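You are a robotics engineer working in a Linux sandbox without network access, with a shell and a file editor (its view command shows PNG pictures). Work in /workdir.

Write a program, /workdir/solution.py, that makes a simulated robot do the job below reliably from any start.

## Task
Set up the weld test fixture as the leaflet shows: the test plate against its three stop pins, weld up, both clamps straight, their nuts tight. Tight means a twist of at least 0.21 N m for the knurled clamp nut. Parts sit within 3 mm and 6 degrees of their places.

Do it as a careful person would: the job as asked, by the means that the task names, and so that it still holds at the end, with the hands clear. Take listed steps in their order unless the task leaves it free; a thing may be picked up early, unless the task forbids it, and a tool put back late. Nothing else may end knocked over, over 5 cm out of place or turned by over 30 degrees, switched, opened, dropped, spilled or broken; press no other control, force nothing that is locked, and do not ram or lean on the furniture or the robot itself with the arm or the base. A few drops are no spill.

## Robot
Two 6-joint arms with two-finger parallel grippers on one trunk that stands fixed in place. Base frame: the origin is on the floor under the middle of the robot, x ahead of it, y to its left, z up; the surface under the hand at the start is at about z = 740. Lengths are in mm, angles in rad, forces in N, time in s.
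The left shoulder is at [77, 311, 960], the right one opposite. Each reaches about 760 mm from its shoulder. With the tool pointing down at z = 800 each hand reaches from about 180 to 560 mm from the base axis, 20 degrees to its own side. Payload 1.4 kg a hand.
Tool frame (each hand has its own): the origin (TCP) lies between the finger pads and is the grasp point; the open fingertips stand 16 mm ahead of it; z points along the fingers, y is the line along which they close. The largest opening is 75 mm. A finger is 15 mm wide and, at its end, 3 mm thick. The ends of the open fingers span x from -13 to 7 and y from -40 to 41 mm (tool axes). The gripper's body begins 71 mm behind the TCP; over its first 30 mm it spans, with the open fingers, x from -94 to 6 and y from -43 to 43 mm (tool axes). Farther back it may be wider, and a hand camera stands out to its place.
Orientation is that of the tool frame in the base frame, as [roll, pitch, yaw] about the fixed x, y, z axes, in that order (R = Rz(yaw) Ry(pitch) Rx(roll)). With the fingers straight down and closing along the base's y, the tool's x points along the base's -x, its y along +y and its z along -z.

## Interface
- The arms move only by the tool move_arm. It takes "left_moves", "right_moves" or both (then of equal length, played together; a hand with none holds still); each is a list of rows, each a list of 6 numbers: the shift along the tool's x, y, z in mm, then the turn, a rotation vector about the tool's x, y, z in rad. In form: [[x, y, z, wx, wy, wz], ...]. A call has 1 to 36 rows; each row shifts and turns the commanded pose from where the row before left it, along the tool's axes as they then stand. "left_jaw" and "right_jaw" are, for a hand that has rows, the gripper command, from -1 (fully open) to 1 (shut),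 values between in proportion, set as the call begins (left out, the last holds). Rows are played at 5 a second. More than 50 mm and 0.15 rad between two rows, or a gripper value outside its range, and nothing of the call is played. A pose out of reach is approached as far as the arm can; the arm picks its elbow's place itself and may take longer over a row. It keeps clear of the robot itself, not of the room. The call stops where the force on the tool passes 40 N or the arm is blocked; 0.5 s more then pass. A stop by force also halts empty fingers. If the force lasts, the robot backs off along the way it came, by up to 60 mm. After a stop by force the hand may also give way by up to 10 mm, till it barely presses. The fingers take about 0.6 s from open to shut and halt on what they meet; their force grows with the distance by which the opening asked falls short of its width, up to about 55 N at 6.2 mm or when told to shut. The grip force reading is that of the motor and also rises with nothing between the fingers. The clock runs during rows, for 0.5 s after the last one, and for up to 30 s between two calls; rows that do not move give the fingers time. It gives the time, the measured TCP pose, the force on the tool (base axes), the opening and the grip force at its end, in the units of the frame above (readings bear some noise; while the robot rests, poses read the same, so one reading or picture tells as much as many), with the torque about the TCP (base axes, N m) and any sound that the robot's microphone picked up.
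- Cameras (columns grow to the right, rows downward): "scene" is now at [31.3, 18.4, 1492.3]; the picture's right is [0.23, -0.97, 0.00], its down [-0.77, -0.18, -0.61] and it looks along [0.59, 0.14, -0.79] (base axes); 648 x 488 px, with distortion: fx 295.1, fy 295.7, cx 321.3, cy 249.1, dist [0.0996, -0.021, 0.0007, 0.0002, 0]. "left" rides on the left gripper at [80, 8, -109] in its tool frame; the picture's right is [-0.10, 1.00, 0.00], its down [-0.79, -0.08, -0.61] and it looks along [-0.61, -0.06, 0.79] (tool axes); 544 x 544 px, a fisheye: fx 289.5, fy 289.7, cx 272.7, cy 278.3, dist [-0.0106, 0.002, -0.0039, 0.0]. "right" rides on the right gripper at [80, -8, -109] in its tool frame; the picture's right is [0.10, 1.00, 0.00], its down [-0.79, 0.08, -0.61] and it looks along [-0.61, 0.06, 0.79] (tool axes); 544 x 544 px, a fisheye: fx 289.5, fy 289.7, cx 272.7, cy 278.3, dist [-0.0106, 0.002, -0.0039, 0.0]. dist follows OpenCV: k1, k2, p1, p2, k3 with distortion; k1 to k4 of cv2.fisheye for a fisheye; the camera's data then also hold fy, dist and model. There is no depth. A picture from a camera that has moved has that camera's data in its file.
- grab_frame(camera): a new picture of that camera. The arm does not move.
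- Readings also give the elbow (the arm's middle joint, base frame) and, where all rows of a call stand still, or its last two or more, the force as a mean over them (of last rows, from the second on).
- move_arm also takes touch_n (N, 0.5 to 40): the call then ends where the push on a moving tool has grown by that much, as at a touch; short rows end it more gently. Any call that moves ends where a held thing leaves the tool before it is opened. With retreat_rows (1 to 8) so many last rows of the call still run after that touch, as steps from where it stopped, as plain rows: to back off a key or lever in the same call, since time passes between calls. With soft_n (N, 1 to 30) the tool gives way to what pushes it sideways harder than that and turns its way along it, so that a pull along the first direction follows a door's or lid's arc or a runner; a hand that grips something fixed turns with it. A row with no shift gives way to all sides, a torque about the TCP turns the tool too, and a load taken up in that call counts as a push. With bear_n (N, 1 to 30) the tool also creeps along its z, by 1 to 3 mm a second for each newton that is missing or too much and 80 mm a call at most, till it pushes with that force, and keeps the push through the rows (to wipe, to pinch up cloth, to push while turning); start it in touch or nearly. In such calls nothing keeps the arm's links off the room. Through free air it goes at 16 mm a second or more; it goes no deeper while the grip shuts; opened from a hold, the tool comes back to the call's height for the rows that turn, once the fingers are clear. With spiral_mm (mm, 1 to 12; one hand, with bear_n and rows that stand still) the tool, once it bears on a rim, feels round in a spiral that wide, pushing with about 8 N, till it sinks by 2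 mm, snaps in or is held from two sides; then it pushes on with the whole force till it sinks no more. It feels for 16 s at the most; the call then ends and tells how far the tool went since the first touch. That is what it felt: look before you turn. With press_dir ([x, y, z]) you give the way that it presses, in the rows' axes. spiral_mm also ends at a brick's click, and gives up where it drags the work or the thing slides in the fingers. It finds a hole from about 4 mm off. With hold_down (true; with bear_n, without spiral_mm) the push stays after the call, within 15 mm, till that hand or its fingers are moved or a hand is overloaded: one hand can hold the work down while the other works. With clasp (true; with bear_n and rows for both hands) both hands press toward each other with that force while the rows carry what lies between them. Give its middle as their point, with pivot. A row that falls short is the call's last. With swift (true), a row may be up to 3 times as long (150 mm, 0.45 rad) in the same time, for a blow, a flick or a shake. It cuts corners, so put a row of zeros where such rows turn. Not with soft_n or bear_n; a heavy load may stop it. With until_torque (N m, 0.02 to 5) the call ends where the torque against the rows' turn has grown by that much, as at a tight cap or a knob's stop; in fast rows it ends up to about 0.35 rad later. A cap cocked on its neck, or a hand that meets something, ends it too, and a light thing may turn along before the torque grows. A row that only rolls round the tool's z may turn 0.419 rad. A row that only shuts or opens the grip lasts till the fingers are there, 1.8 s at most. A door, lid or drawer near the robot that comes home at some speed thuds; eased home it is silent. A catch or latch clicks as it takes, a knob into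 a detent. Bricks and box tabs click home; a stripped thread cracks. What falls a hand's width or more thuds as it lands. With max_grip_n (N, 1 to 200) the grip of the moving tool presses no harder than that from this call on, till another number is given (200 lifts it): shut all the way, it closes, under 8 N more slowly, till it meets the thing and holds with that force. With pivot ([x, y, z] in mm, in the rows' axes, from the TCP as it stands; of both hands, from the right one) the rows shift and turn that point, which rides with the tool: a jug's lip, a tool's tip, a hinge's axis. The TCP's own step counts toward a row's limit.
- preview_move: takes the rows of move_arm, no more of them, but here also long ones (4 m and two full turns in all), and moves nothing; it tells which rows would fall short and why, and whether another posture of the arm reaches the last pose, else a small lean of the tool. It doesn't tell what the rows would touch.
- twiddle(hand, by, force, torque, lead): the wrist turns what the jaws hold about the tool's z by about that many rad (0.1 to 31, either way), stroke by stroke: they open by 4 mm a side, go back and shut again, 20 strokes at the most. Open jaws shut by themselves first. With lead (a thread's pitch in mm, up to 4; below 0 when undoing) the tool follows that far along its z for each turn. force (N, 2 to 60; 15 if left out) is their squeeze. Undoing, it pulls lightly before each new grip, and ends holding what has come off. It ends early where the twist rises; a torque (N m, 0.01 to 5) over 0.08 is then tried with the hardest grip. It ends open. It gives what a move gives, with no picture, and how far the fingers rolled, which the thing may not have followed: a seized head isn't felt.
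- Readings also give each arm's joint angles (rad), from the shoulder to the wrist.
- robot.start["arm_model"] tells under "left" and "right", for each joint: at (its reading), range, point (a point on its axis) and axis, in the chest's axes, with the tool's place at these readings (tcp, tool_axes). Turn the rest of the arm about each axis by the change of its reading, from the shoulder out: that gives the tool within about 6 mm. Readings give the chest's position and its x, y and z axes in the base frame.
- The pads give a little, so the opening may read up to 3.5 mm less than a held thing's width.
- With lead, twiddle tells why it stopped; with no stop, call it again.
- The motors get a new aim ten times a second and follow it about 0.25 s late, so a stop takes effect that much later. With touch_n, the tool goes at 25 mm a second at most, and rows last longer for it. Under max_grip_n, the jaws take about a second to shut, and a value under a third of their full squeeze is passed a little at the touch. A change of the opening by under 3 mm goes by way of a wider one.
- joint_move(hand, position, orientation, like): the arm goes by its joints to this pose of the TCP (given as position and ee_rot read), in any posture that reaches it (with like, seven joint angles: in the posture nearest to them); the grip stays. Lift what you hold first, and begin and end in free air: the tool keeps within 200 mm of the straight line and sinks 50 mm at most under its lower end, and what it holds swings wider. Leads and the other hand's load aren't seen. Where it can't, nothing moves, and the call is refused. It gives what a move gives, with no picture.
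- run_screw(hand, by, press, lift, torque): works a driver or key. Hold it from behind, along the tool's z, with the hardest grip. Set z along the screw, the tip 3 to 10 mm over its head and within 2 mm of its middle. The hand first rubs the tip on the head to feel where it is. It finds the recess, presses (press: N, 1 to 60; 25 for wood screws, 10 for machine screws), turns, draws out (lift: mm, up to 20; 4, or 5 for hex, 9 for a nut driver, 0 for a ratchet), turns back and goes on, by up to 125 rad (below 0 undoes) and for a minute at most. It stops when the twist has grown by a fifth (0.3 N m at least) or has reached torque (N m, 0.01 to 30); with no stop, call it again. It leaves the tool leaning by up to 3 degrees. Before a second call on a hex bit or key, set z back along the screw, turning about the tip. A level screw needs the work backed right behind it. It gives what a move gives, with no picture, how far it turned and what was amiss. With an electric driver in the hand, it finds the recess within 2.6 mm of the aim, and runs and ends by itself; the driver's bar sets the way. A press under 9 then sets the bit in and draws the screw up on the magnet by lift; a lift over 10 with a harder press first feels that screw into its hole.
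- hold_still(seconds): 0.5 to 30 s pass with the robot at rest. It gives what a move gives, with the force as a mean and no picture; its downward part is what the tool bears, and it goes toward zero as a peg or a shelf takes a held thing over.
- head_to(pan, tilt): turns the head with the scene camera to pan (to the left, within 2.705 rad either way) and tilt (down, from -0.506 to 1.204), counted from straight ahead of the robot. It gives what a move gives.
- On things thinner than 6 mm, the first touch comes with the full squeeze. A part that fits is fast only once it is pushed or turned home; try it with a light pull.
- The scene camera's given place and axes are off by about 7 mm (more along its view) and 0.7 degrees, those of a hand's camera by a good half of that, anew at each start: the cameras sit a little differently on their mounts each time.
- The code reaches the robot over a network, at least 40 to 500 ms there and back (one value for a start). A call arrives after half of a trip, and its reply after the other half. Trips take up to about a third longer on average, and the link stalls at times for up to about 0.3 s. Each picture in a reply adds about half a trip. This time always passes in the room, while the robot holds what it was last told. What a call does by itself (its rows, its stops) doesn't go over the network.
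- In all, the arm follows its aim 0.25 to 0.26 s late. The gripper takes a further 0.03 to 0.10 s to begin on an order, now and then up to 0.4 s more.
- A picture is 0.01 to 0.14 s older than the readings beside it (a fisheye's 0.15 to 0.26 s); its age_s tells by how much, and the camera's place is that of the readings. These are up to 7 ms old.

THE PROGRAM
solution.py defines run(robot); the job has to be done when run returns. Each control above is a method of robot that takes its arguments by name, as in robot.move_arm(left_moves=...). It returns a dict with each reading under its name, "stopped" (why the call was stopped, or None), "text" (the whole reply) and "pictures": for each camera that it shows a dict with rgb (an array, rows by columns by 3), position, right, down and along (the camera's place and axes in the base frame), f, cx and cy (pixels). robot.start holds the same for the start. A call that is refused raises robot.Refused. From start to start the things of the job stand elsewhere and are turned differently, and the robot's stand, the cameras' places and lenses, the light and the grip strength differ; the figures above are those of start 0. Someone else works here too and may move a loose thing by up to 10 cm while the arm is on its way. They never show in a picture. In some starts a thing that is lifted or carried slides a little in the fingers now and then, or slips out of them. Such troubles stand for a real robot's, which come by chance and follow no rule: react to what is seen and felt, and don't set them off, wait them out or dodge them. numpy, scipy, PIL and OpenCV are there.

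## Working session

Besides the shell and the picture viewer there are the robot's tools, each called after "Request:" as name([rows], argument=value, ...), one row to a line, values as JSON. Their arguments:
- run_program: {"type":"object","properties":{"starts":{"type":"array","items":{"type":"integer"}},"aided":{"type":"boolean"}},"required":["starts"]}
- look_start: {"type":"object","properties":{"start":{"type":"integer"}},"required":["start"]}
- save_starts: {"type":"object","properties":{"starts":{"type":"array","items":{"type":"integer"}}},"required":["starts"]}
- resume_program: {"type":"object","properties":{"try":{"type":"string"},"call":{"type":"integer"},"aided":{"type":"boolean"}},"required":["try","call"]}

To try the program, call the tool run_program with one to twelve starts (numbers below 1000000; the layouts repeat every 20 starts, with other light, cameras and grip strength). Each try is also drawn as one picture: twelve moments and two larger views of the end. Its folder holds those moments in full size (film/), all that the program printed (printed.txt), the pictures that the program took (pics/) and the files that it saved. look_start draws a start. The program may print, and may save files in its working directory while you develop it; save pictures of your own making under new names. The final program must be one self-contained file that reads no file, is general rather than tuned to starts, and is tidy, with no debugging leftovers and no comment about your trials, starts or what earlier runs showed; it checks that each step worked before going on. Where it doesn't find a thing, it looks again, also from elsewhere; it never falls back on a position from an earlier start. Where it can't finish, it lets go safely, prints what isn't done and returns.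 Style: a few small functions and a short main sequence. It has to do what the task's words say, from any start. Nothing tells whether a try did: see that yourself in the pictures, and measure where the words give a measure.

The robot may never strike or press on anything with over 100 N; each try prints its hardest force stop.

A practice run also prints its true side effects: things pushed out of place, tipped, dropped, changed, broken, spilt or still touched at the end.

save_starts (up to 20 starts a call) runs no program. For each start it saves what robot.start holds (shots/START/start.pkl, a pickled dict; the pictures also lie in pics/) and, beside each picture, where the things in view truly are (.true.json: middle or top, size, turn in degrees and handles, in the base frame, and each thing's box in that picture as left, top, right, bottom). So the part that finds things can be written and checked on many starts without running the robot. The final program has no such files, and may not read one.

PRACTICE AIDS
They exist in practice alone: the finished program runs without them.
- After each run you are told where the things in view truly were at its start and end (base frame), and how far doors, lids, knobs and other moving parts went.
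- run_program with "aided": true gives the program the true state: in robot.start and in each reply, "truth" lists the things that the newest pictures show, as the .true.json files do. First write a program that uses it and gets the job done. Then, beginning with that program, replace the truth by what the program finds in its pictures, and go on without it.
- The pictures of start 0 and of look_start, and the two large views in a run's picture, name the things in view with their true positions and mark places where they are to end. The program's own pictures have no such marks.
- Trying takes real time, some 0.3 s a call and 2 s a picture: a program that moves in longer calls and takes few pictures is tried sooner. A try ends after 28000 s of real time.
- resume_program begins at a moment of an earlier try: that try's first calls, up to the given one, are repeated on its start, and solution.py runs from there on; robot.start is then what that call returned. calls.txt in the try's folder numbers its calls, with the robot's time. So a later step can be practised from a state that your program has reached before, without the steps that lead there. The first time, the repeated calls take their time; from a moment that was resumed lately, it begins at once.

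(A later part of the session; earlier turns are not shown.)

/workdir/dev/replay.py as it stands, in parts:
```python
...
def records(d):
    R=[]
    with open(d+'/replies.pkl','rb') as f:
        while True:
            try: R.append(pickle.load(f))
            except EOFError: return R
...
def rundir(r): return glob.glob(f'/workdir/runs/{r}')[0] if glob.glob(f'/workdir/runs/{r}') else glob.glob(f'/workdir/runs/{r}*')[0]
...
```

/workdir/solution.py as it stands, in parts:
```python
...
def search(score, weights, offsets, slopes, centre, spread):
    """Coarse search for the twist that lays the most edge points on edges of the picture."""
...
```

Request:
run_program(starts=[0,2,9])

```text
start 0: the program ran to its end; ended at 343 s after 231 calls; force stops 0; side effects: wf heel1 is still touched; picture: runs/006_start0/film.png
truly, at the start (base frame, mm): rest button middle [488.0, 308.0, 763.0], turned -116.0 degrees; rest button middle [469.0, 270.0, 763.0], turned -116.0 degrees; rest button middle [451.0, 232.0, 763.0], turned -116.0 degrees; stop pin middle [432.0, 194.0, 767.0], turned -116.0 degrees; stop pin middle [533.0, 286.0, 767.0], turned -116.0 degrees; stop pin middle [514.0, 248.0, 767.0], turned -116.0 degrees; heel post middle [496.0, 210.0, 769.0], turned -116.0 degrees; heel post middle [477.0, 173.0, 769.0], turned -116.0 degrees; welded test plate middle [721.0, 295.0, 747.0], turned -53.0 degrees; strap clamp middle [493.0, -179.0, 746.0], turned -79.0 degrees; thick washer middle [429.0, -148.0, 744.0], turned -66.0 degrees; strap clamp middle [623.0, -184.0, 746.0], turned -88.0 degrees; thick washer middle [527.0, -283.0, 744.0], turned -57.0 degrees; spark shield middle [699.0, -240.0, 785.0], turned -106.0 degrees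; knurled clamp nut middle [443.0, -269.0, 750.0], turned -21.0 degrees; knurled clamp nut middle [597.0, -296.0, 750.0], turned 3.0 degrees
truly, at the end (base frame, mm): rest button middle [607.0, 90.0, 763.0], turned -5.0 degrees; rest button middle [628.0, 50.0, 763.0], turned -141.0 degrees; rest button middle [607.0, 10.0, 763.0], turned -86.0 degrees; stop pin middle [614.0, 109.0, 779.0], turned -79.0 degrees; stop pin middle [649.0, 76.0, 767.0], turned -76.0 degrees; stop pin middle [659.0, 14.0, 779.0], turned 139.0 degrees; heel post middle [488.0, 213.0, 769.0], turned -120.0 degrees; heel post middle [464.0, 179.0, 771.0], turned -128.0 degrees; welded test plate middle [721.0, 295.0, 747.0], turned -53.0 degrees; strap clamp middle [493.0, -179.0, 746.0], turned -79.0 degrees; thick washer middle [429.0, -148.0, 744.0], turned -66.0 degrees; strap clamp middle [623.0, -184.0, 746.0], turned -88.0 degrees; thick washer middle [527.0, -283.0, 744.0], turned -57.0 degrees; spark shield middle [699.0, -240.0, 785.0], turned -106.0 degrees; knurled clamp nut middle [443.0, -269.0, 750.0], turned -21.0 degrees; knurled clamp nut middle [597.0, -296.0, 750.0], turned 3.0 degrees
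CRASH n.py", line 1014, in set_peg
    pick(cell, arm, part, HEADINGS[take[row].argmin()], tilt)
    ~~~~^^^^^^^^^^^^^^^^^^^^^^^^^^^^^^^^^^^^^^^^^^^^^^^^^^^^^
  File "solution.py", line 989, in pick
    raise Trouble(f"the {part.kind} is not where it was")
<run_path>.Trouble: the post is not where it was

start 2: the program ran to its end; ended at 520 s after 286 calls; force stops 1, the hardest at 40 N; side effects: wf heel0 is still touched; picture: runs/006_start2/film.png
truly, at the start (base frame, mm): rest button middle [395.0, 353.0, 763.0], turned -86.0 degrees; rest button middle [398.0, 311.0, 763.0], turned -86.0 degrees; rest button middle [400.0, 269.0, 763.0], turned -86.0 degrees; stop pin middle [403.0, 227.0, 767.0], turned -86.0 degrees; stop pin middle [445.0, 356.0, 767.0], turned -86.0 degrees; stop pin middle [447.0, 314.0, 767.0], turned -86.0 degrees; heel post middle [450.0, 272.0, 769.0], turned -86.0 degrees; heel post middle [453.0, 231.0, 769.0], turned -86.0 degrees; welded test plate middle [604.0, 208.0, 747.0], turned -86.0 degrees; strap clamp middle [382.0, -170.0, 746.0], turned -58.0 degrees; thick washer middle [572.0, -204.0, 744.0], turned -69.0 degrees; strap clamp middle [486.0, -231.0, 746.0], turned -76.0 degrees; thick washer middle [491.0, -309.0, 744.0], turned -97.0 degrees; spark shield middle [659.0, -274.0, 785.0], turned -64.0 degrees; knurled clamp nut middle [425.0, -350.0, 750.0], turned -31.0 degrees; knurled clamp nut middle [562.0, -368.0, 750.0], turned -13.0 degrees
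truly, at the end (base frame, mm): rest button middle [557.0, -40.0, 763.0], turned -100.0 degrees; rest button middle [578.0, 0.0, 763.0], turned -34.0 degrees; rest button middle [553.0, 35.0, 770.0], turned -18.0 degrees; stop pin middle [613.0, -37.0, 779.0], turned -143.0 degrees; stop pin middle [576.0, 16.0, 769.0], turned -69.0 degrees; stop pin middle [547.0, 62.0, 767.0], turned -26.0 degrees; heel post middle [453.0, 273.0, 808.0], turned -86.0 degrees; heel post middle [453.0, 230.0, 769.0], turned -86.0 degrees; welded test plate middle [604.0, 208.0, 747.0], turned -86.0 degrees; strap clamp middle [382.0, -170.0, 746.0], turned -58.0 degrees; thick washer middle [572.0, -204.0, 744.0], turned -69.0 degrees; strap clamp middle [486.0, -231.0, 746.0], turned -76.0 degrees; thick washer middle [491.0, -309.0, 744.0], turned -97.0 degrees; spark shield middle [659.0, -274.0, 785.0], turned -64.0 degrees; knurled clamp nut middle [425.0, -350.0, 750.0], turned -31.0 degrees; knurled clamp nut middle [562.0, -368.0, 750.0], turned -13.0 degrees
CRASH solution.py", line 814, in travel
    return self.travel(arm, goal, opening, make_way=False)
           ~~~~~~~~~~~^^^^^^^^^^^^^^^^^^^^^^^^^^^^^^^^^^^^
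  File "solution.py", line 816, in travel
    raise Trouble(f"no free way for the {arm.side} arm")
<run_path>.Trouble: no free way for the left arm

start 9: the program ran to its end; ended at 450 s after 274 calls; force stops 0; side effects: none; picture: runs/006_start9/film.png
truly, at the start (base frame, mm): rest button middle [488.0, 262.0, 763.0], turned -109.0 degrees; rest button middle [475.0, 222.0, 763.0], turned -109.0 degrees; rest button middle [461.0, 183.0, 763.0], turned -109.0 degrees; stop pin middle [447.0, 143.0, 767.0], turned -109.0 degrees; stop pin middle [536.0, 246.0, 767.0], turned -109.0 degrees; stop pin middle [522.0, 206.0, 767.0], turned -109.0 degrees; heel post middle [508.0, 166.0, 769.0], turned -109.0 degrees; heel post middle [494.0, 127.0, 769.0], turned -109.0 degrees; welded test plate middle [649.0, 284.0, 747.0], turned -74.0 degrees; strap clamp middle [441.0, -153.0, 746.0], turned -95.0 degrees; thick washer middle [621.0, -205.0, 744.0], turned -109.0 degrees; strap clamp middle [490.0, -216.0, 746.0], turned -83.0 degrees; thick washer middle [621.0, -282.0, 744.0], turned -113.0 degrees; spark shield middle [737.0, -300.0, 785.0], turned -84.0 degrees; knurled clamp nut middle [479.0, -321.0, 750.0], turned -18.0 degrees; knurled clamp nut middle [555.0, -353.0, 750.0], turned -1.0 degrees
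truly, at the end (base frame, mm): rest button middle [607.0, 40.0, 763.0], turned -74.0 degrees; rest button middle [628.0, 0.0, 763.0], turned -141.0 degrees; rest button middle [607.0, -40.0, 763.0], turned -69.0 degrees; stop pin middle [597.0, 63.0, 767.0], turned -79.0 degrees; stop pin middle [669.0, 54.0, 769.0], turned 1.0 degrees; stop pin middle [664.0, -34.0, 779.0], turned 136.0 degrees; heel post middle [508.0, 166.0, 769.0], turned -109.0 degrees; heel post middle [494.0, 127.0, 769.0], turned -109.0 degrees; welded test plate middle [649.0, 284.0, 747.0], turned -74.0 degrees; strap clamp middle [441.0, -153.0, 746.0], turned -95.0 degrees; thick washer middle [621.0, -205.0, 744.0], turned -109.0 degrees; strap clamp middle [490.0, -216.0, 746.0], turned -83.0 degrees; thick washer middle [621.0, -282.0, 744.0], turned -113.0 degrees; spark shield middle [737.0, -300.0, 785.0], turned -84.0 degrees; knurled clamp nut middle [479.0, -321.0, 750.0], turned -18.0 degrees; knurled clamp nut middle [555.0, -353.0, 750.0], turned -1.0 degrees
CRASH "solution.py", line 1014, in set_peg
    pick(cell, arm, part, HEADINGS[take[row].argmin()], tilt)
    ~~~~^^^^^^^^^^^^^^^^^^^^^^^^^^^^^^^^^^^^^^^^^^^^^^^^^^^^^
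  File "solution.py", line 996, in pick
    raise Trouble(f"the {part.kind} was not gripped")
<run_path>.Trouble: the post was not gripped
```

```bash
cd /workdir; cut -c1-150 runs/006_start0/log.txt | grep -v travel | head -130; cat runs/006_start0/printed.txt | tail -5 | cut -c1-300
```

```text
2   find fixture [('0.47', array([610.,  43.])), ('0.02', array([614., -63.])), ('-0.01', array([522., 190.]))]
2   find shield [('0.32', array([ 698., -251.])), ('0.01', array([ 709., -200.]))]
2   find rack [('0.27', array([475., 234.])), ('0.07', array([459., 200.]))]
6 mount left 0.72 [-5.1  1.1 -5.2 -0.7 -0.1 -0.1]
8   look left 0.91/152 [-7.4 -5.2  0.8  1.1  1.9  0.8]
10   look left 0.84/289 [-0.5  0.9 -1.4  0.2  0.   0.1]
12   look left 0.92/342 [-0.9 -0.2 -1.6  0.5  0.2 -0.2]
14   look left 0.87/296 [-0.5 -1.8  0.9  0.   0.2 -0. ]
16   look left 0.94/185 [ 0.   0.6 -0.1  0.1 -0.1  0.1]
18   look left 0.89/136 [ 0.2 -0.5  0.6 -0.2 -0.1  0.1]
23 mount right 0.77 [-2.8 -4.  -2.5 -0.7 -0.1 -0.6]
25   look right 0.89/176 [-3.8 -5.3  3.8  3.6 -3.4  1.9]
27   look right 0.87/267 [ 0.8 -3.  -2.9 -0.2 -0.1  0. ]
29   look right 0.90/333 [-0.8 -0.5 -2.1 -0.6 -0.1  0.1]
31   look right 0.83/280 [-0.6  0.6  0.6 -0.   0.3  0.1]
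33   look right 0.89/165 [-0.4  0.1  0.1  0.1 -0.   0. ]
35   look right 0.96/87 [ 0.5  0.9  0.9  0.2 -0.1 -0. ]
38   find plate [('0.69', array([714., 286.])), ('0.13', array([732., 263.])), ('-0.24', array([ 666., -226.])), ('-0.07', array([ 489., -193.]))]
38   find clamp [('0.66', array([ 619., -190.])), ('0.63', array([ 488., -185.])), ('0.14', array([ 485., -169.])), ('0.16', array([ 619., -174.]))]
38   find clamp [('0.63', array([ 488., -185.])), ('0.14', array([ 485., -169.])), ('0.10', array([ 493., -212.]))]
38   find nut [('0.35', array([ 438., -278.])), ('0.32', array([ 592., -304.])), ('0.35', array([ 438., -277.])), ('-0.06', array([ 818., -181.]))]
38   find nut [('0.32', array([ 592., -304.])), ('-0.06', array([ 818., -181.])), ('-0.14', array([ 519., -284.])), ('-0.10', array([ 462., -214.]))]
38   find washer [('0.02', array([798., -71.])), ('0.02', array([ 793., -177.])), ('0.01', array([ 798., -113.]))]
38   find washer [('0.02', array([798., -71.])), ('0.02', array([ 793., -177.])), ('0.01', array([ 798., -113.]))]
40   find washer [('0.02', array([803., -27.])), ('0.03', array([802., -63.])), ('0.02', array([803., -27.]))]
40   find washer [('0.02', array([803., -27.])), ('0.03', array([802., -63.])), ('0.02', array([803., -27.]))]
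42   find washer [('-0.01', array([801., -77.])), ('0.02', array([802., -80.])), ('0.02', array([804., -39.]))]
42   find washer [('-0.01', array([801., -77.])), ('0.02', array([802., -80.])), ('0.02', array([804., -39.]))]
44   look right False [0. 0. 0. 0. 0. 0.]
44   find washer [('0.19', array([ 422., -161.])), ('0.15', array([ 521., -294.])), ('0.15', array([ 521., -294.]))]
44   find washer [('0.15', array([ 521., -294.])), ('0.15', array([ 521., -294.]))]
44 CHECKPOINT survey
44 PEG button (-9, -40) tilt 39 pick -90 put -60 cost 0.6 0.5
46   look left 0.83/241 [-0.1 -0.4  0.2  0.2 -0.2 -0.1]
46   refit button 0.91/30 [ 0.9 -3.7 -1.4 -0.  -0.  -0. ]
48   look left 0.82/206 [ 0.8  0.3 -0.2  0.1 -0.1  0. ]
48   refit button 0.75/49 [ 0.1  0.2  0.3 -0.  -0.  -0. ]
50   at grasp [ 0.2  0.2  0.5  0.  -0.   0.1] [-1.6 -1.   1.8]
52   closed [ 0.1  0.4  0.6  0.  -0.   0.2] [0.6 0.3 0.1] 16.4
53   lifted [ 0.1  0.4  0.6 -0.   0.   0.1] [ 4.6  0.8 -3. ] 16.4
54   watch 78 28 0.51 [ 72.   28.6 290.    0.    1.4]
57   look right 0.84/244 [-0.5 -0.2  0.3 -0.2  0.1 -0. ]
58   look left 0.89/313 [-1.8 -0.4 -2.2  0.4  0.4 -0.1]
58   measure button 0.84/37 [-3.5  0.2  2.1 -0.5 -1.4  0. ] sd [0.2, 0.09, 0.14, 0.6, 0.73]
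59   hover [ 0.6  0.3  0.4 -0.2 -0.2  0.1] [-7.5  3.2 -0.8]
60   hover [-0.8 -0.4 -0.6 -0.1  0.1  0. ] [-13.1   6.2   0.6]
61   hover [-0.1 -0.3  0.7 -0.2 -0.  -0.1] [-4.9  2.6  0.7]
62   look right 0.83/208 [-0.  0.  0. -0.  0. -0.]
63   look left 0.89/304 [ 1.1  2.3 -0.4  0.1  0.2  0.2]
63   measure button 0.80/33 [ 0.5  0.  -0.1 -0.5 -1.   0. ] sd [0.25, 0.1, 0.17, 0.66, 0.87]
64   hover [-0.1  0.1  0.2 -0.2 -0.1  0.1] [ 1.4 -0.6 -0.3]
65   look right 0.81/205 [-0.  0.  0. -0. -0. -0.]
66   look left 0.89/299 [ 0.1  0.3 -0.3  0.   0.1  0. ]
66   measure button 0.81/33 [-0.1 -0.   0.1 -0.  -0.3 -0. ] sd [0.22, 0.09, 0.17, 0.62, 0.85]
66   hover [-0.3 -0.3  0.6 -0.5 -0.1  0.3] [ 1.4 -0.6 -0.3]
67   down [ 0.3 -0.   8.7 -0.2 -0.   0.3] [ 8.  -3.4 -0.5]
68   home [ 0.1 -0.1  0.7 -0.   0.1  0.2] [-2.9  2.1  1.6]
71   look right 0.86/234 [-0.  0.  0.  0.  0.  0.]
72   look left 0.90/316 [-0.5  1.2 -1.4  0.2  0.2  0.1]
72   refit button 0.62/44 [ 0.1 -0.6  1.  -0.   0.  -0. ]
72 CHECKPOINT button
72 PEG button (12, 0) tilt 36 pick 25 put -5 cost 0.5 0.5
74   look left 0.86/178 [ 0.4 -1.3  1.1 -0.3 -0.3 -0.2]
74   refit button 0.79/33 [ 1.8 -0.9 -1.4  0.  -0.  -0. ]
76   look left 0.67/135 [ 0.4 -0.7  0.9 -0.1 -0.1 -0.1]
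76   refit button 0.80/53 [-0.6 -0.1  0.4  0.  -0.  -0. ]
79   at grasp [ 0.5 -0.4  0.3  0.1 -0.1  0. ] [-1.  -0.5  2.8]
81   closed [ 0.5 -0.2  0.5  0.1 -0.1  0. ] [-1.8  0.   3.3] 16.4
82   lifted [ 0.6 -0.2  0.5  0.2  0.1  0.2] [-2.9  1.4 -1.9] 16.4
83   watch 0 15 0.37 [100.   43.  360.   -0.4   1.4]
85   look right 0.84/264 [-0.  0.  0.  0.  0.  0.]
86   look left 0.84/418 [ 0.6 -0.5 -0.2  0.1  0.  -0.3]
86   measure button 0.86/29 [-2.  -0.3  1.9 -0.4 -0.7 -0. ] sd [0.22, 0.15, 0.16, 0.84, 0.7]
87   hover [-0.7  0.2 -0.5  0.   0.1  0.1] [-12.4   6.2   0.3]
88   hover [-0.3  0.2  0.  -0.  -0.   0.1] [-5.2  1.8 -0.6]
89   look right 0.82/237 [-0.  0.  0. -0.  0.  0.]
90   look left 0.79/373 [ 0.  -0.3 -0.2  0.   0.  -0.1]
90   measure button 0.90/33 [ 0.1 -0.   0.2  0.3 -0.7  0. ] sd [0.24, 0.09, 0.19, 0.57, 0.89]
91   hover [-0.1 -0.2  1.1  0.2 -0.5 -0.1] [-6.7  3.3  0.4]
92   look right 0.83/244 [-0.  0.  0. -0.  0.  0.]
93   look left 0.79/377 [ 0.1  0.   0.1  0.  -0.  -0. ]
93   measure button 0.91/38 [-0.7  0.   0.4 -0.1 -1.  -0. ] sd [0.31, 0.09, 0.22, 0.46, 0.8]
93   hover [-1.4 -0.4  2.1  0.  -1.5 -0. ] [-6.7  3.3  0.4]
94   down [ 0.3 -0.2  6.8 -0.1 -0.1 -0.2] [-12.5   5.2   0.5]
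95   home [ 0.6  0.1 -0.4 -0.1 -0.1 -0.1] [-13.5   5.4   5.3]
98   look right 0.80/248 [-0.  0. -0. -0.  0.  0.]
99   look left 0.86/434 [ 0.1  0.6  0.1  0.  -0.1 -0.1]
99   refit button 0.85/51 [ 0.5 -0.4 -0.8 -0.  -0.  -0. ]
99 CHECKPOINT button
99 PEG button (-9, 40) tilt 45 pick -25 put 40 cost 0.6 0.6
101   look left 0.80/162 [ 0.  -1.5  0.7 -0.2 -0.1 -0. ]
101   refit button 0.86/35 [ 2.7 -2.7 -1.2 -0.  -0.   0. ]
103   look left 0.65/71 [ 0.9  0.4  0.2 -0.1 -0.1  0.2]
103   refit button 0.66/55 [-2.5  1.1  1.8 -0.  -0.  -0. ]
105   at grasp [ 0.3 -0.4 -0.1  0.   0.   0.1] [-4.  -0.2  2.8]
107   closed [-0.1  0.4 -0.7  0.1 -0.  -0.2] [-2.2 -1.2 -0.1] 16.4
108   lifted [-0.   0.4 -0.6  0.2  0.2 -0.3] [ 1.8  1.  -2.4] 16.4
112   look right 0.82/41 [ 1.4  0.6  2.3  0.4 -0.3 -0.1]
113   look left 0.80/315 [ 1.1  0.8  0.3  0.2 -0.1 -0.3]
113   measure button 0.93/30 [ 0.6  0.2 -0.2  0.8  0.5 -0. ] sd [0.74, 0.14, 0.18, 0.76, 0.63]
114   hover [-1.4  0.2 -0.5  0.   0.6 -0.3] [ 3.1 -1.7  0.2]
115   hover [-0.1 -0.3 -1.  -0.1  0.1 -0.2] [10.2 -7.3 -3.4]
116   look right False [0. 0. 0. 0. 0. 0.]
117   look left 0.82/256 [ 0.9  1.8 -0.4 -0.   0.  -0. ]
117   measure button 0.80/30 [ 0.4  0.  -0.2 -0.4  0.6  0. ] sd [1.07, 0.16, 0.22, 0.76, 0.67]
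118   hover [ 0.2 -0.1  0.3 -0.1 -0.2  0.1] [ 1.8 -0.3 -0.4]
119   look right False [0. 0. 0. 0. 0. 0.]
120   look left 0.83/271 [ 0.2  0.5  0.1 -0.  -0.   0. ]
120   measure button 0.89/33 [-0.4  0.1  0.2 -0.1 -0.5 -0. ] sd [0.7, 0.14, 0.18, 0.74, 0.64]
120   hover [-1.3  0.2  0.9  0.2 -0.7  0.2] [ 1.8 -0.3 -0.4]
121   down [ 1.1  1.  10.2  0.3 -0.5  0.2] [-9.7  6.1  2.9]
122   look right False [0. 0. 0. 0. 0. 0.]
123   look left 0.82/256 [-0.1 -1.   1.1  0.  -0.1 -0.1]
123   measure button 0.93/34 [-0.1  0.1 -0.1  0.1  0.4 -0. ] sd [0.67, 0.14, 0.17, 0.77, 0.6]
123   blocked [-0.3 -0.4 12.   0.2 -0.2  0.2]
124 STOPPED stopped in row 3 (left hand): it sank and bears again, or is held from two sides; the commanded pose is now the measured one
124   spiral [ 3.4  2.9  0.3  1.9 -1.   0.4] [-3.4  0.7  1.6]
125   home [ 3.2  2.  -0.2  0.6 -0.9  0.3] [ 4.7 -3.5  4. ]
128   look right False [0. 0. 0. 0. 0. 0.]
129   look left 0.80/305 [-0.1  0.1 -1.   0.1  0.1 -0.2]
129   refit button 0.92/37 [ 1.   0.3 -0.9  0.  -0.   0. ]
129 CHECKPOINT button
129 PEG pin (32.3, -26) tilt 42 pick 65 put -40 cost 0.3 0.3
131   look left 0.90/46 [ 0.5 -0.5  1.3 -0.1 -0.3 -0. ]
131   refit pin 0.86/37 [ 1.6 -0.  -1.3  0.   0.   0. ]
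133   look left 0.94/46 [ 0.2 -0.6  0.5 -0.  -0.1 -0. ]
133   refit pin 0.69/49 [-0.1 -0.   0.1  0.  -0.   0. ]
136   at grasp [-0.1  0.  -0.3 -0.2  0.2 -0. ] [-2.3  0.5  1.3]
138   closed [-0.1 -0.3 -0.4 -0.2  0.2 -0. ] [-0.6 -0.7  1.4] 12.5
139   lifted [-0.1 -0.3 -0.4 -0.1  0.3 -0. ] [ 1.8 -0.9 -2. ] 12.5
    ~~~~^^^^^^^^^^^^^^^^^^^^^^^^^^^^^^^^^^^^^^^^^^^^^^^^^^^^^
  File "solution.py", line 989, in pick
    raise Trouble(f"the {part.kind} is not where it was")
<run_path>.Trouble: the post is not where it was
```

```bash
cd /workdir && cut -c1-150 runs/006_start0/log.txt | grep -v "travel\|look\|hover" | sed -n '/^139/,$p' | head -62; rm -f tmp/a.png; time python3 dev/replay.py 006_start0 129 162
```

```text
139   lifted [-0.1 -0.3 -0.4 -0.1  0.3 -0. ] [ 1.8 -0.9 -2. ] 12.5
140   watch 78 21 0.43 [ 72.   28.6 290.    0.    1.4]
144   measure pin 0.64/28 [-1.4 -0.2  2.2  1.7 -1.1 -0. ] sd [0.47, 0.16, 0.21, 1.31, 3.13]
147   measure pin 0.78/36 [-1.1  0.4  0.3 -3.1 -0.2 -0. ] sd [0.23, 0.09, 0.15, 0.76, 1.42]
153   measure pin 0.74/25 [-0.9  0.   0.6  0.4 -1.4  0. ] sd [0.41, 0.1, 0.29, 1.06, 2.5]
154   down [ 3.3 -1.1 11.1 -0.4 -1.1  0. ] [-13.9   6.3   1.6]
156   measure pin 0.80/28 [ 0.5  0.  -0.2  0.6 -0.2 -0. ] sd [0.43, 0.13, 0.29, 1.1, 2.62]
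156   blocked [ 3.4 -0.7 13.1 -0.1 -1.6  0.1]
157   spiral [ 9.1  0.7  7.6 -3.6 -8.6 -0.9] [ 0.7 -0.4 11.3]
158   home [10.8 -4.9  7.  -1.4 -2.5  0. ] [-2.7  2.7 20.4]
162   refit pin 0.15/5 [ 2.7  1.3  1.1 -0.   0.   0. ]
162 CHECKPOINT pin
162 PEG pin (32.3, 26) tilt 45 pick -20 put 20 cost 0.2 0.5
164   refit pin 0.86/36 [ 2.4 -2.1 -1.2  0.  -0.  -0. ]
166   refit pin 0.87/73 [-0.  -0.1  0.1  0.  -0.  -0. ]
175   at grasp [-2.   0.1  0.2 -0.1  0.5 -0.2] [-1.6 -0.6 -1.6]
177   closed [-1.5  0.7  0.3 -0.   0.3 -0. ] [-3.1 -0.7  1.4] 12.5
178   lifted [-1.4  0.6  0.4  0.1  0.7 -0.1] [-4.5 -0.3  0.1] 12.5
183   measure pin 0.59/19 [ 0.3  0.1  0.8  0.9 -0.6 -0. ] sd [1.93, 0.21, 0.75, 0.99, 3.24]
186   measure pin 0.74/25 [-2.1  0.   0.8 -0.6 -0.4  0. ] sd [1.08, 0.12, 0.4, 0.81, 2.1]
192   measure pin 0.68/22 [-1.2  0.   0.1  0.3  0.5  0. ] sd [0.9, 0.11, 0.32, 0.74, 2.06]
193   down [ 0.6 -0.3  8.5 -0.1 -0.1  0.2] [-2.2  0.3 -0.1]
194   home [ 1.5  0.1 -0.3 -0.1 -0.3  0. ] [-0.2  0.1  2.7]
198   refit pin 0.88/50 [ 2.2  0.1 -0.6 -0.  -0.  -0. ]
198 CHECKPOINT pin
198 PEG pin (-19, 62.3) tilt 54 pick -45 put 0 cost 0.4 1.1
200   refit pin 0.88/37 [ 3.4 -5.  -0.8 -0.  -0.   0. ]
202   refit pin 0.79/66 [ 0.2 -0.4 -0.2 -0.  -0.  -0. ]
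204   at grasp [-0.2  0.1  0.3  0.2  0.1  0.1] [-1.3  0.3  2.7]
206   closed [-0.1  0.2 -0.3  0.1  0.1 -0. ] [-0.6  1.1  0.6] 12.5
207   lifted [-0.   0.1 -0.3  0.2  0.3 -0. ] [ 1.   0.4 -3.3] 12.5
208   watch 58 8 0.30 [ 58.   28.6 360.    0.    1.4]
213   measure pin 0.75/28 [-3.2  0.3  1.5  0.8  1.3 -0. ] sd [0.39, 0.17, 0.18, 1.24, 2.73]
217   measure pin 0.83/31 [-0.  -0.2  0.3 -0.   0.2 -0. ] sd [0.35, 0.11, 0.18, 0.87, 2.49]
220   measure pin 0.83/31 [-0.2  0.1 -0.1 -0.1  0.4 -0. ] sd [0.33, 0.1, 0.19, 0.84, 2.5]
221   down [ 3.7 -0.7 11.5 -0.3 -0.8  0.2] [-0.4  0.2  3.4]
223   measure pin 0.79/27 [-0.   0.   0.5 -0.  -0.   0. ] sd [0.48, 0.17, 0.21, 1.25, 3.31]
223   blocked [ 3.2  0.5 13.1 -0.4 -0.9  0.3]
224   spiral [ 11.   -3.5   7.3  -4.7 -11.5   1.6] [-1.3  0.8 11.7]
225   home [13.2 -2.4  4.5  0.1 -2.2  0.6] [-2.3 -0.2 18.1]
229   refit pin 0.15/8 [-0.   0.2  0.6  0.  -0.  -0. ]
229 CHECKPOINT pin
229 PEG post (0, -106) tilt 60 pick 60 put 15 cost 0.8 1.5
231   refit post 0.34/11 [-9.1  8.5  0.6 -0.   0.  -0. ]
231 Traceback (most recent call last):
  File "solution.py", line 1109, in run
    try: _run(_Rec(robot))
         ~~~~^^^^^^^^^^^^^
  File "solution.py", line 1053, in run
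    set_peg(cell, kind, hole)
    ~~~~~~~^^^^^^^^^^^^^^^^^^
  File "solution.py", line 1014, in set_peg
    pick(cell, arm, part, HEADINGS[take[row].argmin()], tilt)
    ~~~~^^^^^^^^^^^^^^^^^^^^^^^^^^^^^^^^^^^^^^^^^^^^^^^^^^^^^
  File "solution.py", line 989, in pick
    raise Trouble(f"the {part.kind} is not where it was")
<run_path>.Trouble: the post is not where it was

real	0m23.006s
user	0m36.399s
sys	0m0.575s
```

View /workdir/tmp/a.png

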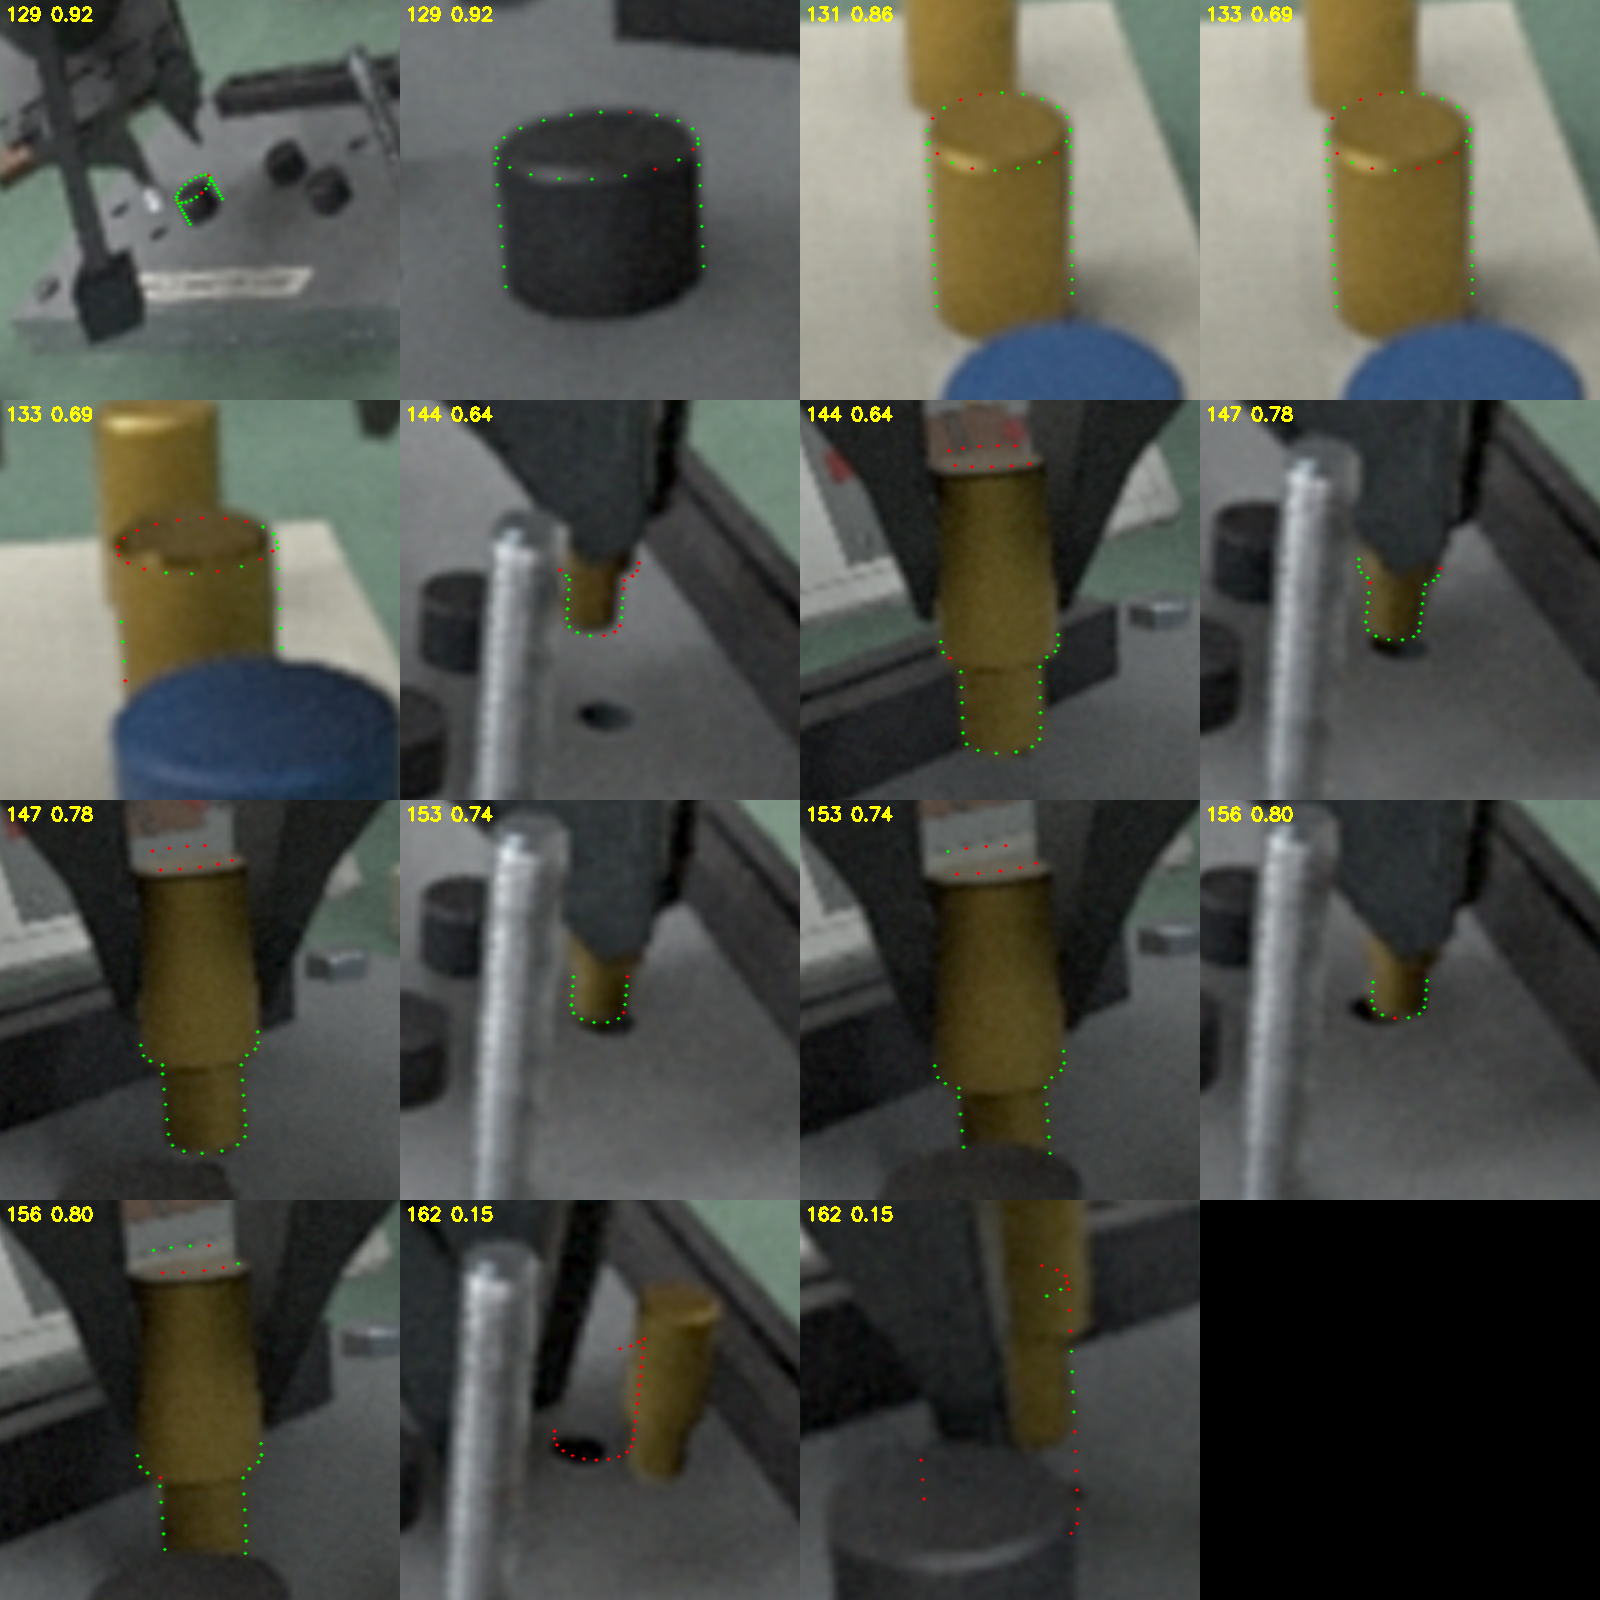

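```bash
cd /workdir && cat > tmp/calls.py <<'E'
import sys; sys.path.insert(0,'dev')
from replay import *
from scipy.spatial.transform import Rotation as Ro
np.set_printoptions(suppress=True,precision=1,linewidth=200)
d=rundir(sys.argv[1]); R=records(d); side=sys.argv[4] if len(sys.argv)>4 else 'left'; prev=None
import re; m=re.search(r'_D\["n0"\]=(\d+)',open(d+'/solution.py').read()); n0=int(m[1]) if m else 0
for i,(n,k,r) in enumerate(R,n0):
    if isinstance(r,str) or side+'_position' not in r: continue
    p=np.array(r[side+'_position']); M=Ro.from_euler('xyz',r[side+'_ee_rot']).as_matrix(); q=np.array(r[side+'_joint angles'])[[0,1,3,4,5,6]]
    if prev is not None and int(sys.argv[2])<=i<=int(sys.argv[3]) and side+'_moves' in k:
        rows=np.array(k[side+'_moves']); print(i,'t%.1f'%r['time'],len(rows),'cmd',prev[1]@rows[:,:3].sum(0),'got',p-prev[0],'dq',((q-prev[2])*1000).round(),'q',q.round(2).tolist(),'F',r[side+'_ft_force'])
    prev=p,M,q
E
python3 tmp/calls.py 006_start0 140 158; python3 tmp/calls.py 006_start0 166 176;  python3 tmp/calls.py 006_start0 210 222; grep travel runs/006_start0/log.txt | tail -4
```

```text
140 t193.5 1 cmd [-1.  -0.5 22. ] got [-1.6 -0.6 21.9] dq [  2. -45. -21.  68.   0.   2.] q [0.29, 0.71, 1.57, 0.68, 2.27, 1.36] F [0.6, 0.9, -3.6]
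142 t206.1 24 cmd [221.2 -59.3   4.7] got [ 131.5 -217.6    0.8] dq [  112.   468.  -796.  -239.  -909. -1590.] q [0.4, 1.18, 0.78, 0.44, 1.36, -0.22] F [-4.7, 1.6, 0.5]
145 t207.9 2 cmd [  2.   -2.6 -13.1] got [  3.2  -3.3 -12.5] dq [ -5.  68. -89.  32. -30.   5.] q [0.4, 1.25, 0.69, 0.48, 1.33, -0.22] F [-8.5, 3.7, 0.6]
148 t209.7 2 cmd [ 1.3  0.2 -0.1] got [ 1.1  0.5 -0.8] dq [ 10.  -2.   7.  -6.  46. -21.] q [0.41, 1.25, 0.7, 0.47, 1.38, -0.24] F [2.6, 0.3, -1.2]
149 t210.7 2 cmd [-0.2 -0.2 -0. ] got [-0.9 -0.4 -0.9] dq [2. 0. 1. 0. 0. 0.] q [0.41, 1.25, 0.7, 0.47, 1.38, -0.24] F [2.7, -0.5, 0.4]
150 t211.8 2 cmd [ 0.1 -0.1  0.2] got [-0.5  0.4 -1.6] dq [  0.  -7.  20. -15.   2.   0.] q [0.41, 1.24, 0.72, 0.45, 1.38, -0.24] F [8.8, -3.0, -1.6]
151 t212.8 2 cmd [ 0.3 -0.2  0.6] got [-0.2 -0.5 -0.2] dq [2. 0. 0. 0. 1. 0.] q [0.41, 1.24, 0.72, 0.45, 1.38, -0.24] F [7.4, -3.0, -1.4]
154 t214.8 3 cmd [ 0.7 -2.4 -7.9] got [ 4.4 -3.4 -1.8] dq [  1.  49. -89.  40.   4.   0.] q [0.42, 1.29, 0.63, 0.49, 1.39, -0.24] F [-13.9, 6.3, 1.6]
157 t233.0 3 cmd [0. 0. 0.] got [ 2.6  2.3 -4.1] dq [  -8. -134.  364. -363.  -25.  -14.] q [0.41, 1.15, 0.99, 0.13, 1.36, -0.26] F [0.7, -0.4, 11.3]
158 t234.6 5 cmd [ -4.9  -2.6 -11.6] got [ 3.9 -5.9 -1. ] dq [   7.  176. -413.  349.   13.   21.] q [0.41, 1.33, 0.58, 0.48, 1.37, -0.23] F [-2.7, 2.7, 20.4]
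167 t246.3 3 cmd [  2.8  -0.6 -25.5] got [  3.3  -0.5 -26.4] dq [  -3.   79.   29. -131.  -13.    6.] q [-0.05, 0.56, 2.08, -0.21, 1.31, -0.32] F [1.0, 0.4, 2.8]
168 t247.2 1 cmd [ 4.  -1.7 -0.2] got [ 3.5 -1.3 -0.8] dq [  0.   7.   2. -26.  -6.   3.] q [-0.05, 0.56, 2.08, -0.23, 1.3, -0.32] F [0.7, 1.0, 2.3]
169 t248.0 1 cmd [ 3.  -1.2 -0.1] got [ 3.4 -1.7  0.7] dq [  1.   7.  -4. -16.  -8.   2.] q [-0.05, 0.57, 2.08, -0.25, 1.29, -0.31] F [1.1, -0.4, 1.0]
170 t248.9 1 cmd [ 2.2 -0.8 -0.2] got [ 2.3 -0.4 -1. ] dq [ -1.   7.   0. -19.  -6.   5.] q [-0.05, 0.58, 2.08, -0.27, 1.29, -0.31] F [0.1, 0.9, 2.2]
171 t249.7 1 cmd [ 1.6 -0.7  0.1] got [ 1.4 -1.  -0.1] dq [  0.   5.   2. -14. -10.   2.] q [-0.05, 0.58, 2.08, -0.28, 1.28, -0.31] F [0.8, -1.2, 2.7]
172 t250.6 1 cmd [ 1.3 -0.5  0.1] got [ 1.  -0.4  0.4] dq [ 0.  2. -3.  0.  2.  0.] q [-0.05, 0.58, 2.08, -0.28, 1.28, -0.31] F [-2.8, -0.4, 1.4]
173 t251.5 1 cmd [ 1.  -0.3 -3. ] got [ 1.4 -0.5 -1.7] dq [  0.   7.   1. -19.  -4.   3.] q [-0.05, 0.59, 2.08, -0.3, 1.27, -0.3] F [1.6, 0.3, 1.2]
174 t252.4 1 cmd [ 0.7 -0.2 -0.3] got [ 0.6 -0.4 -1. ] dq [ 0.  3. -1. -2. -2.  0.] q [-0.05, 0.6, 2.08, -0.3, 1.27, -0.3] F [-2.1, -1.1, 1.0]
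175 t253.3 1 cmd [ 0.5 -0.1 -0. ] got [ 0.1 -0.4  0.1] dq [ 0.  2.  1. -7. -5.  4.] q [-0.05, 0.6, 2.08, -0.31, 1.27, -0.3] F [-1.6, -0.6, -1.6]
211 t308.9 12 cmd [ 115.3 -124.2    0.7] got [157.9 -88.2  -5.8] dq [ 337.  461. -747.  183.  876.  726.] q [0.42, 0.75, 1.76, -0.31, 1.88, 0.25] F [0.3, -0.4, 2.2]
214 t310.6 2 cmd [  3.5   0.  -13.7] got [  3.2  -0.1 -13.2] dq [ -2.  42.  14. -86.   2.   4.] q [0.42, 0.79, 1.78, -0.39, 1.88, 0.26] F [-6.7, 2.8, 2.0]
215 t311.7 2 cmd [ 0.2  0.2 -0.1] got [ 0.6  0.6 -0.6] dq [ 0.  2. -2.  0.  0.  0.] q [0.42, 0.79, 1.78, -0.39, 1.88, 0.26] F [-3.4, 0.6, 1.2]
218 t313.5 2 cmd [ 0.4  1.4 -0.3] got [ 0.7  1.7 -0.2] dq [-5.  1.  0. -1. -2.  0.] q [0.41, 0.79, 1.78, -0.39, 1.88, 0.26] F [0.2, 0.1, 2.0]
221 t315.6 4 cmd [-0.  -0.2 -9. ] got [ 3.3 -1.2 -4.5] dq [  3.  21.   2. -46.  12.   0.] q [0.42, 0.81, 1.78, -0.44, 1.89, 0.26] F [-0.4, 0.2, 3.4]
200   travel left [422.3 188.9 808.5] height 0 merit 2.0
208   travel right [489.3 -46.9 939.9] height 0 merit 9.8
210   travel left [582.3 104.8 810. ] height 1030 merit -2.0
229   travel left [465.1 157.8 846.3] height 0 merit 2.0
```

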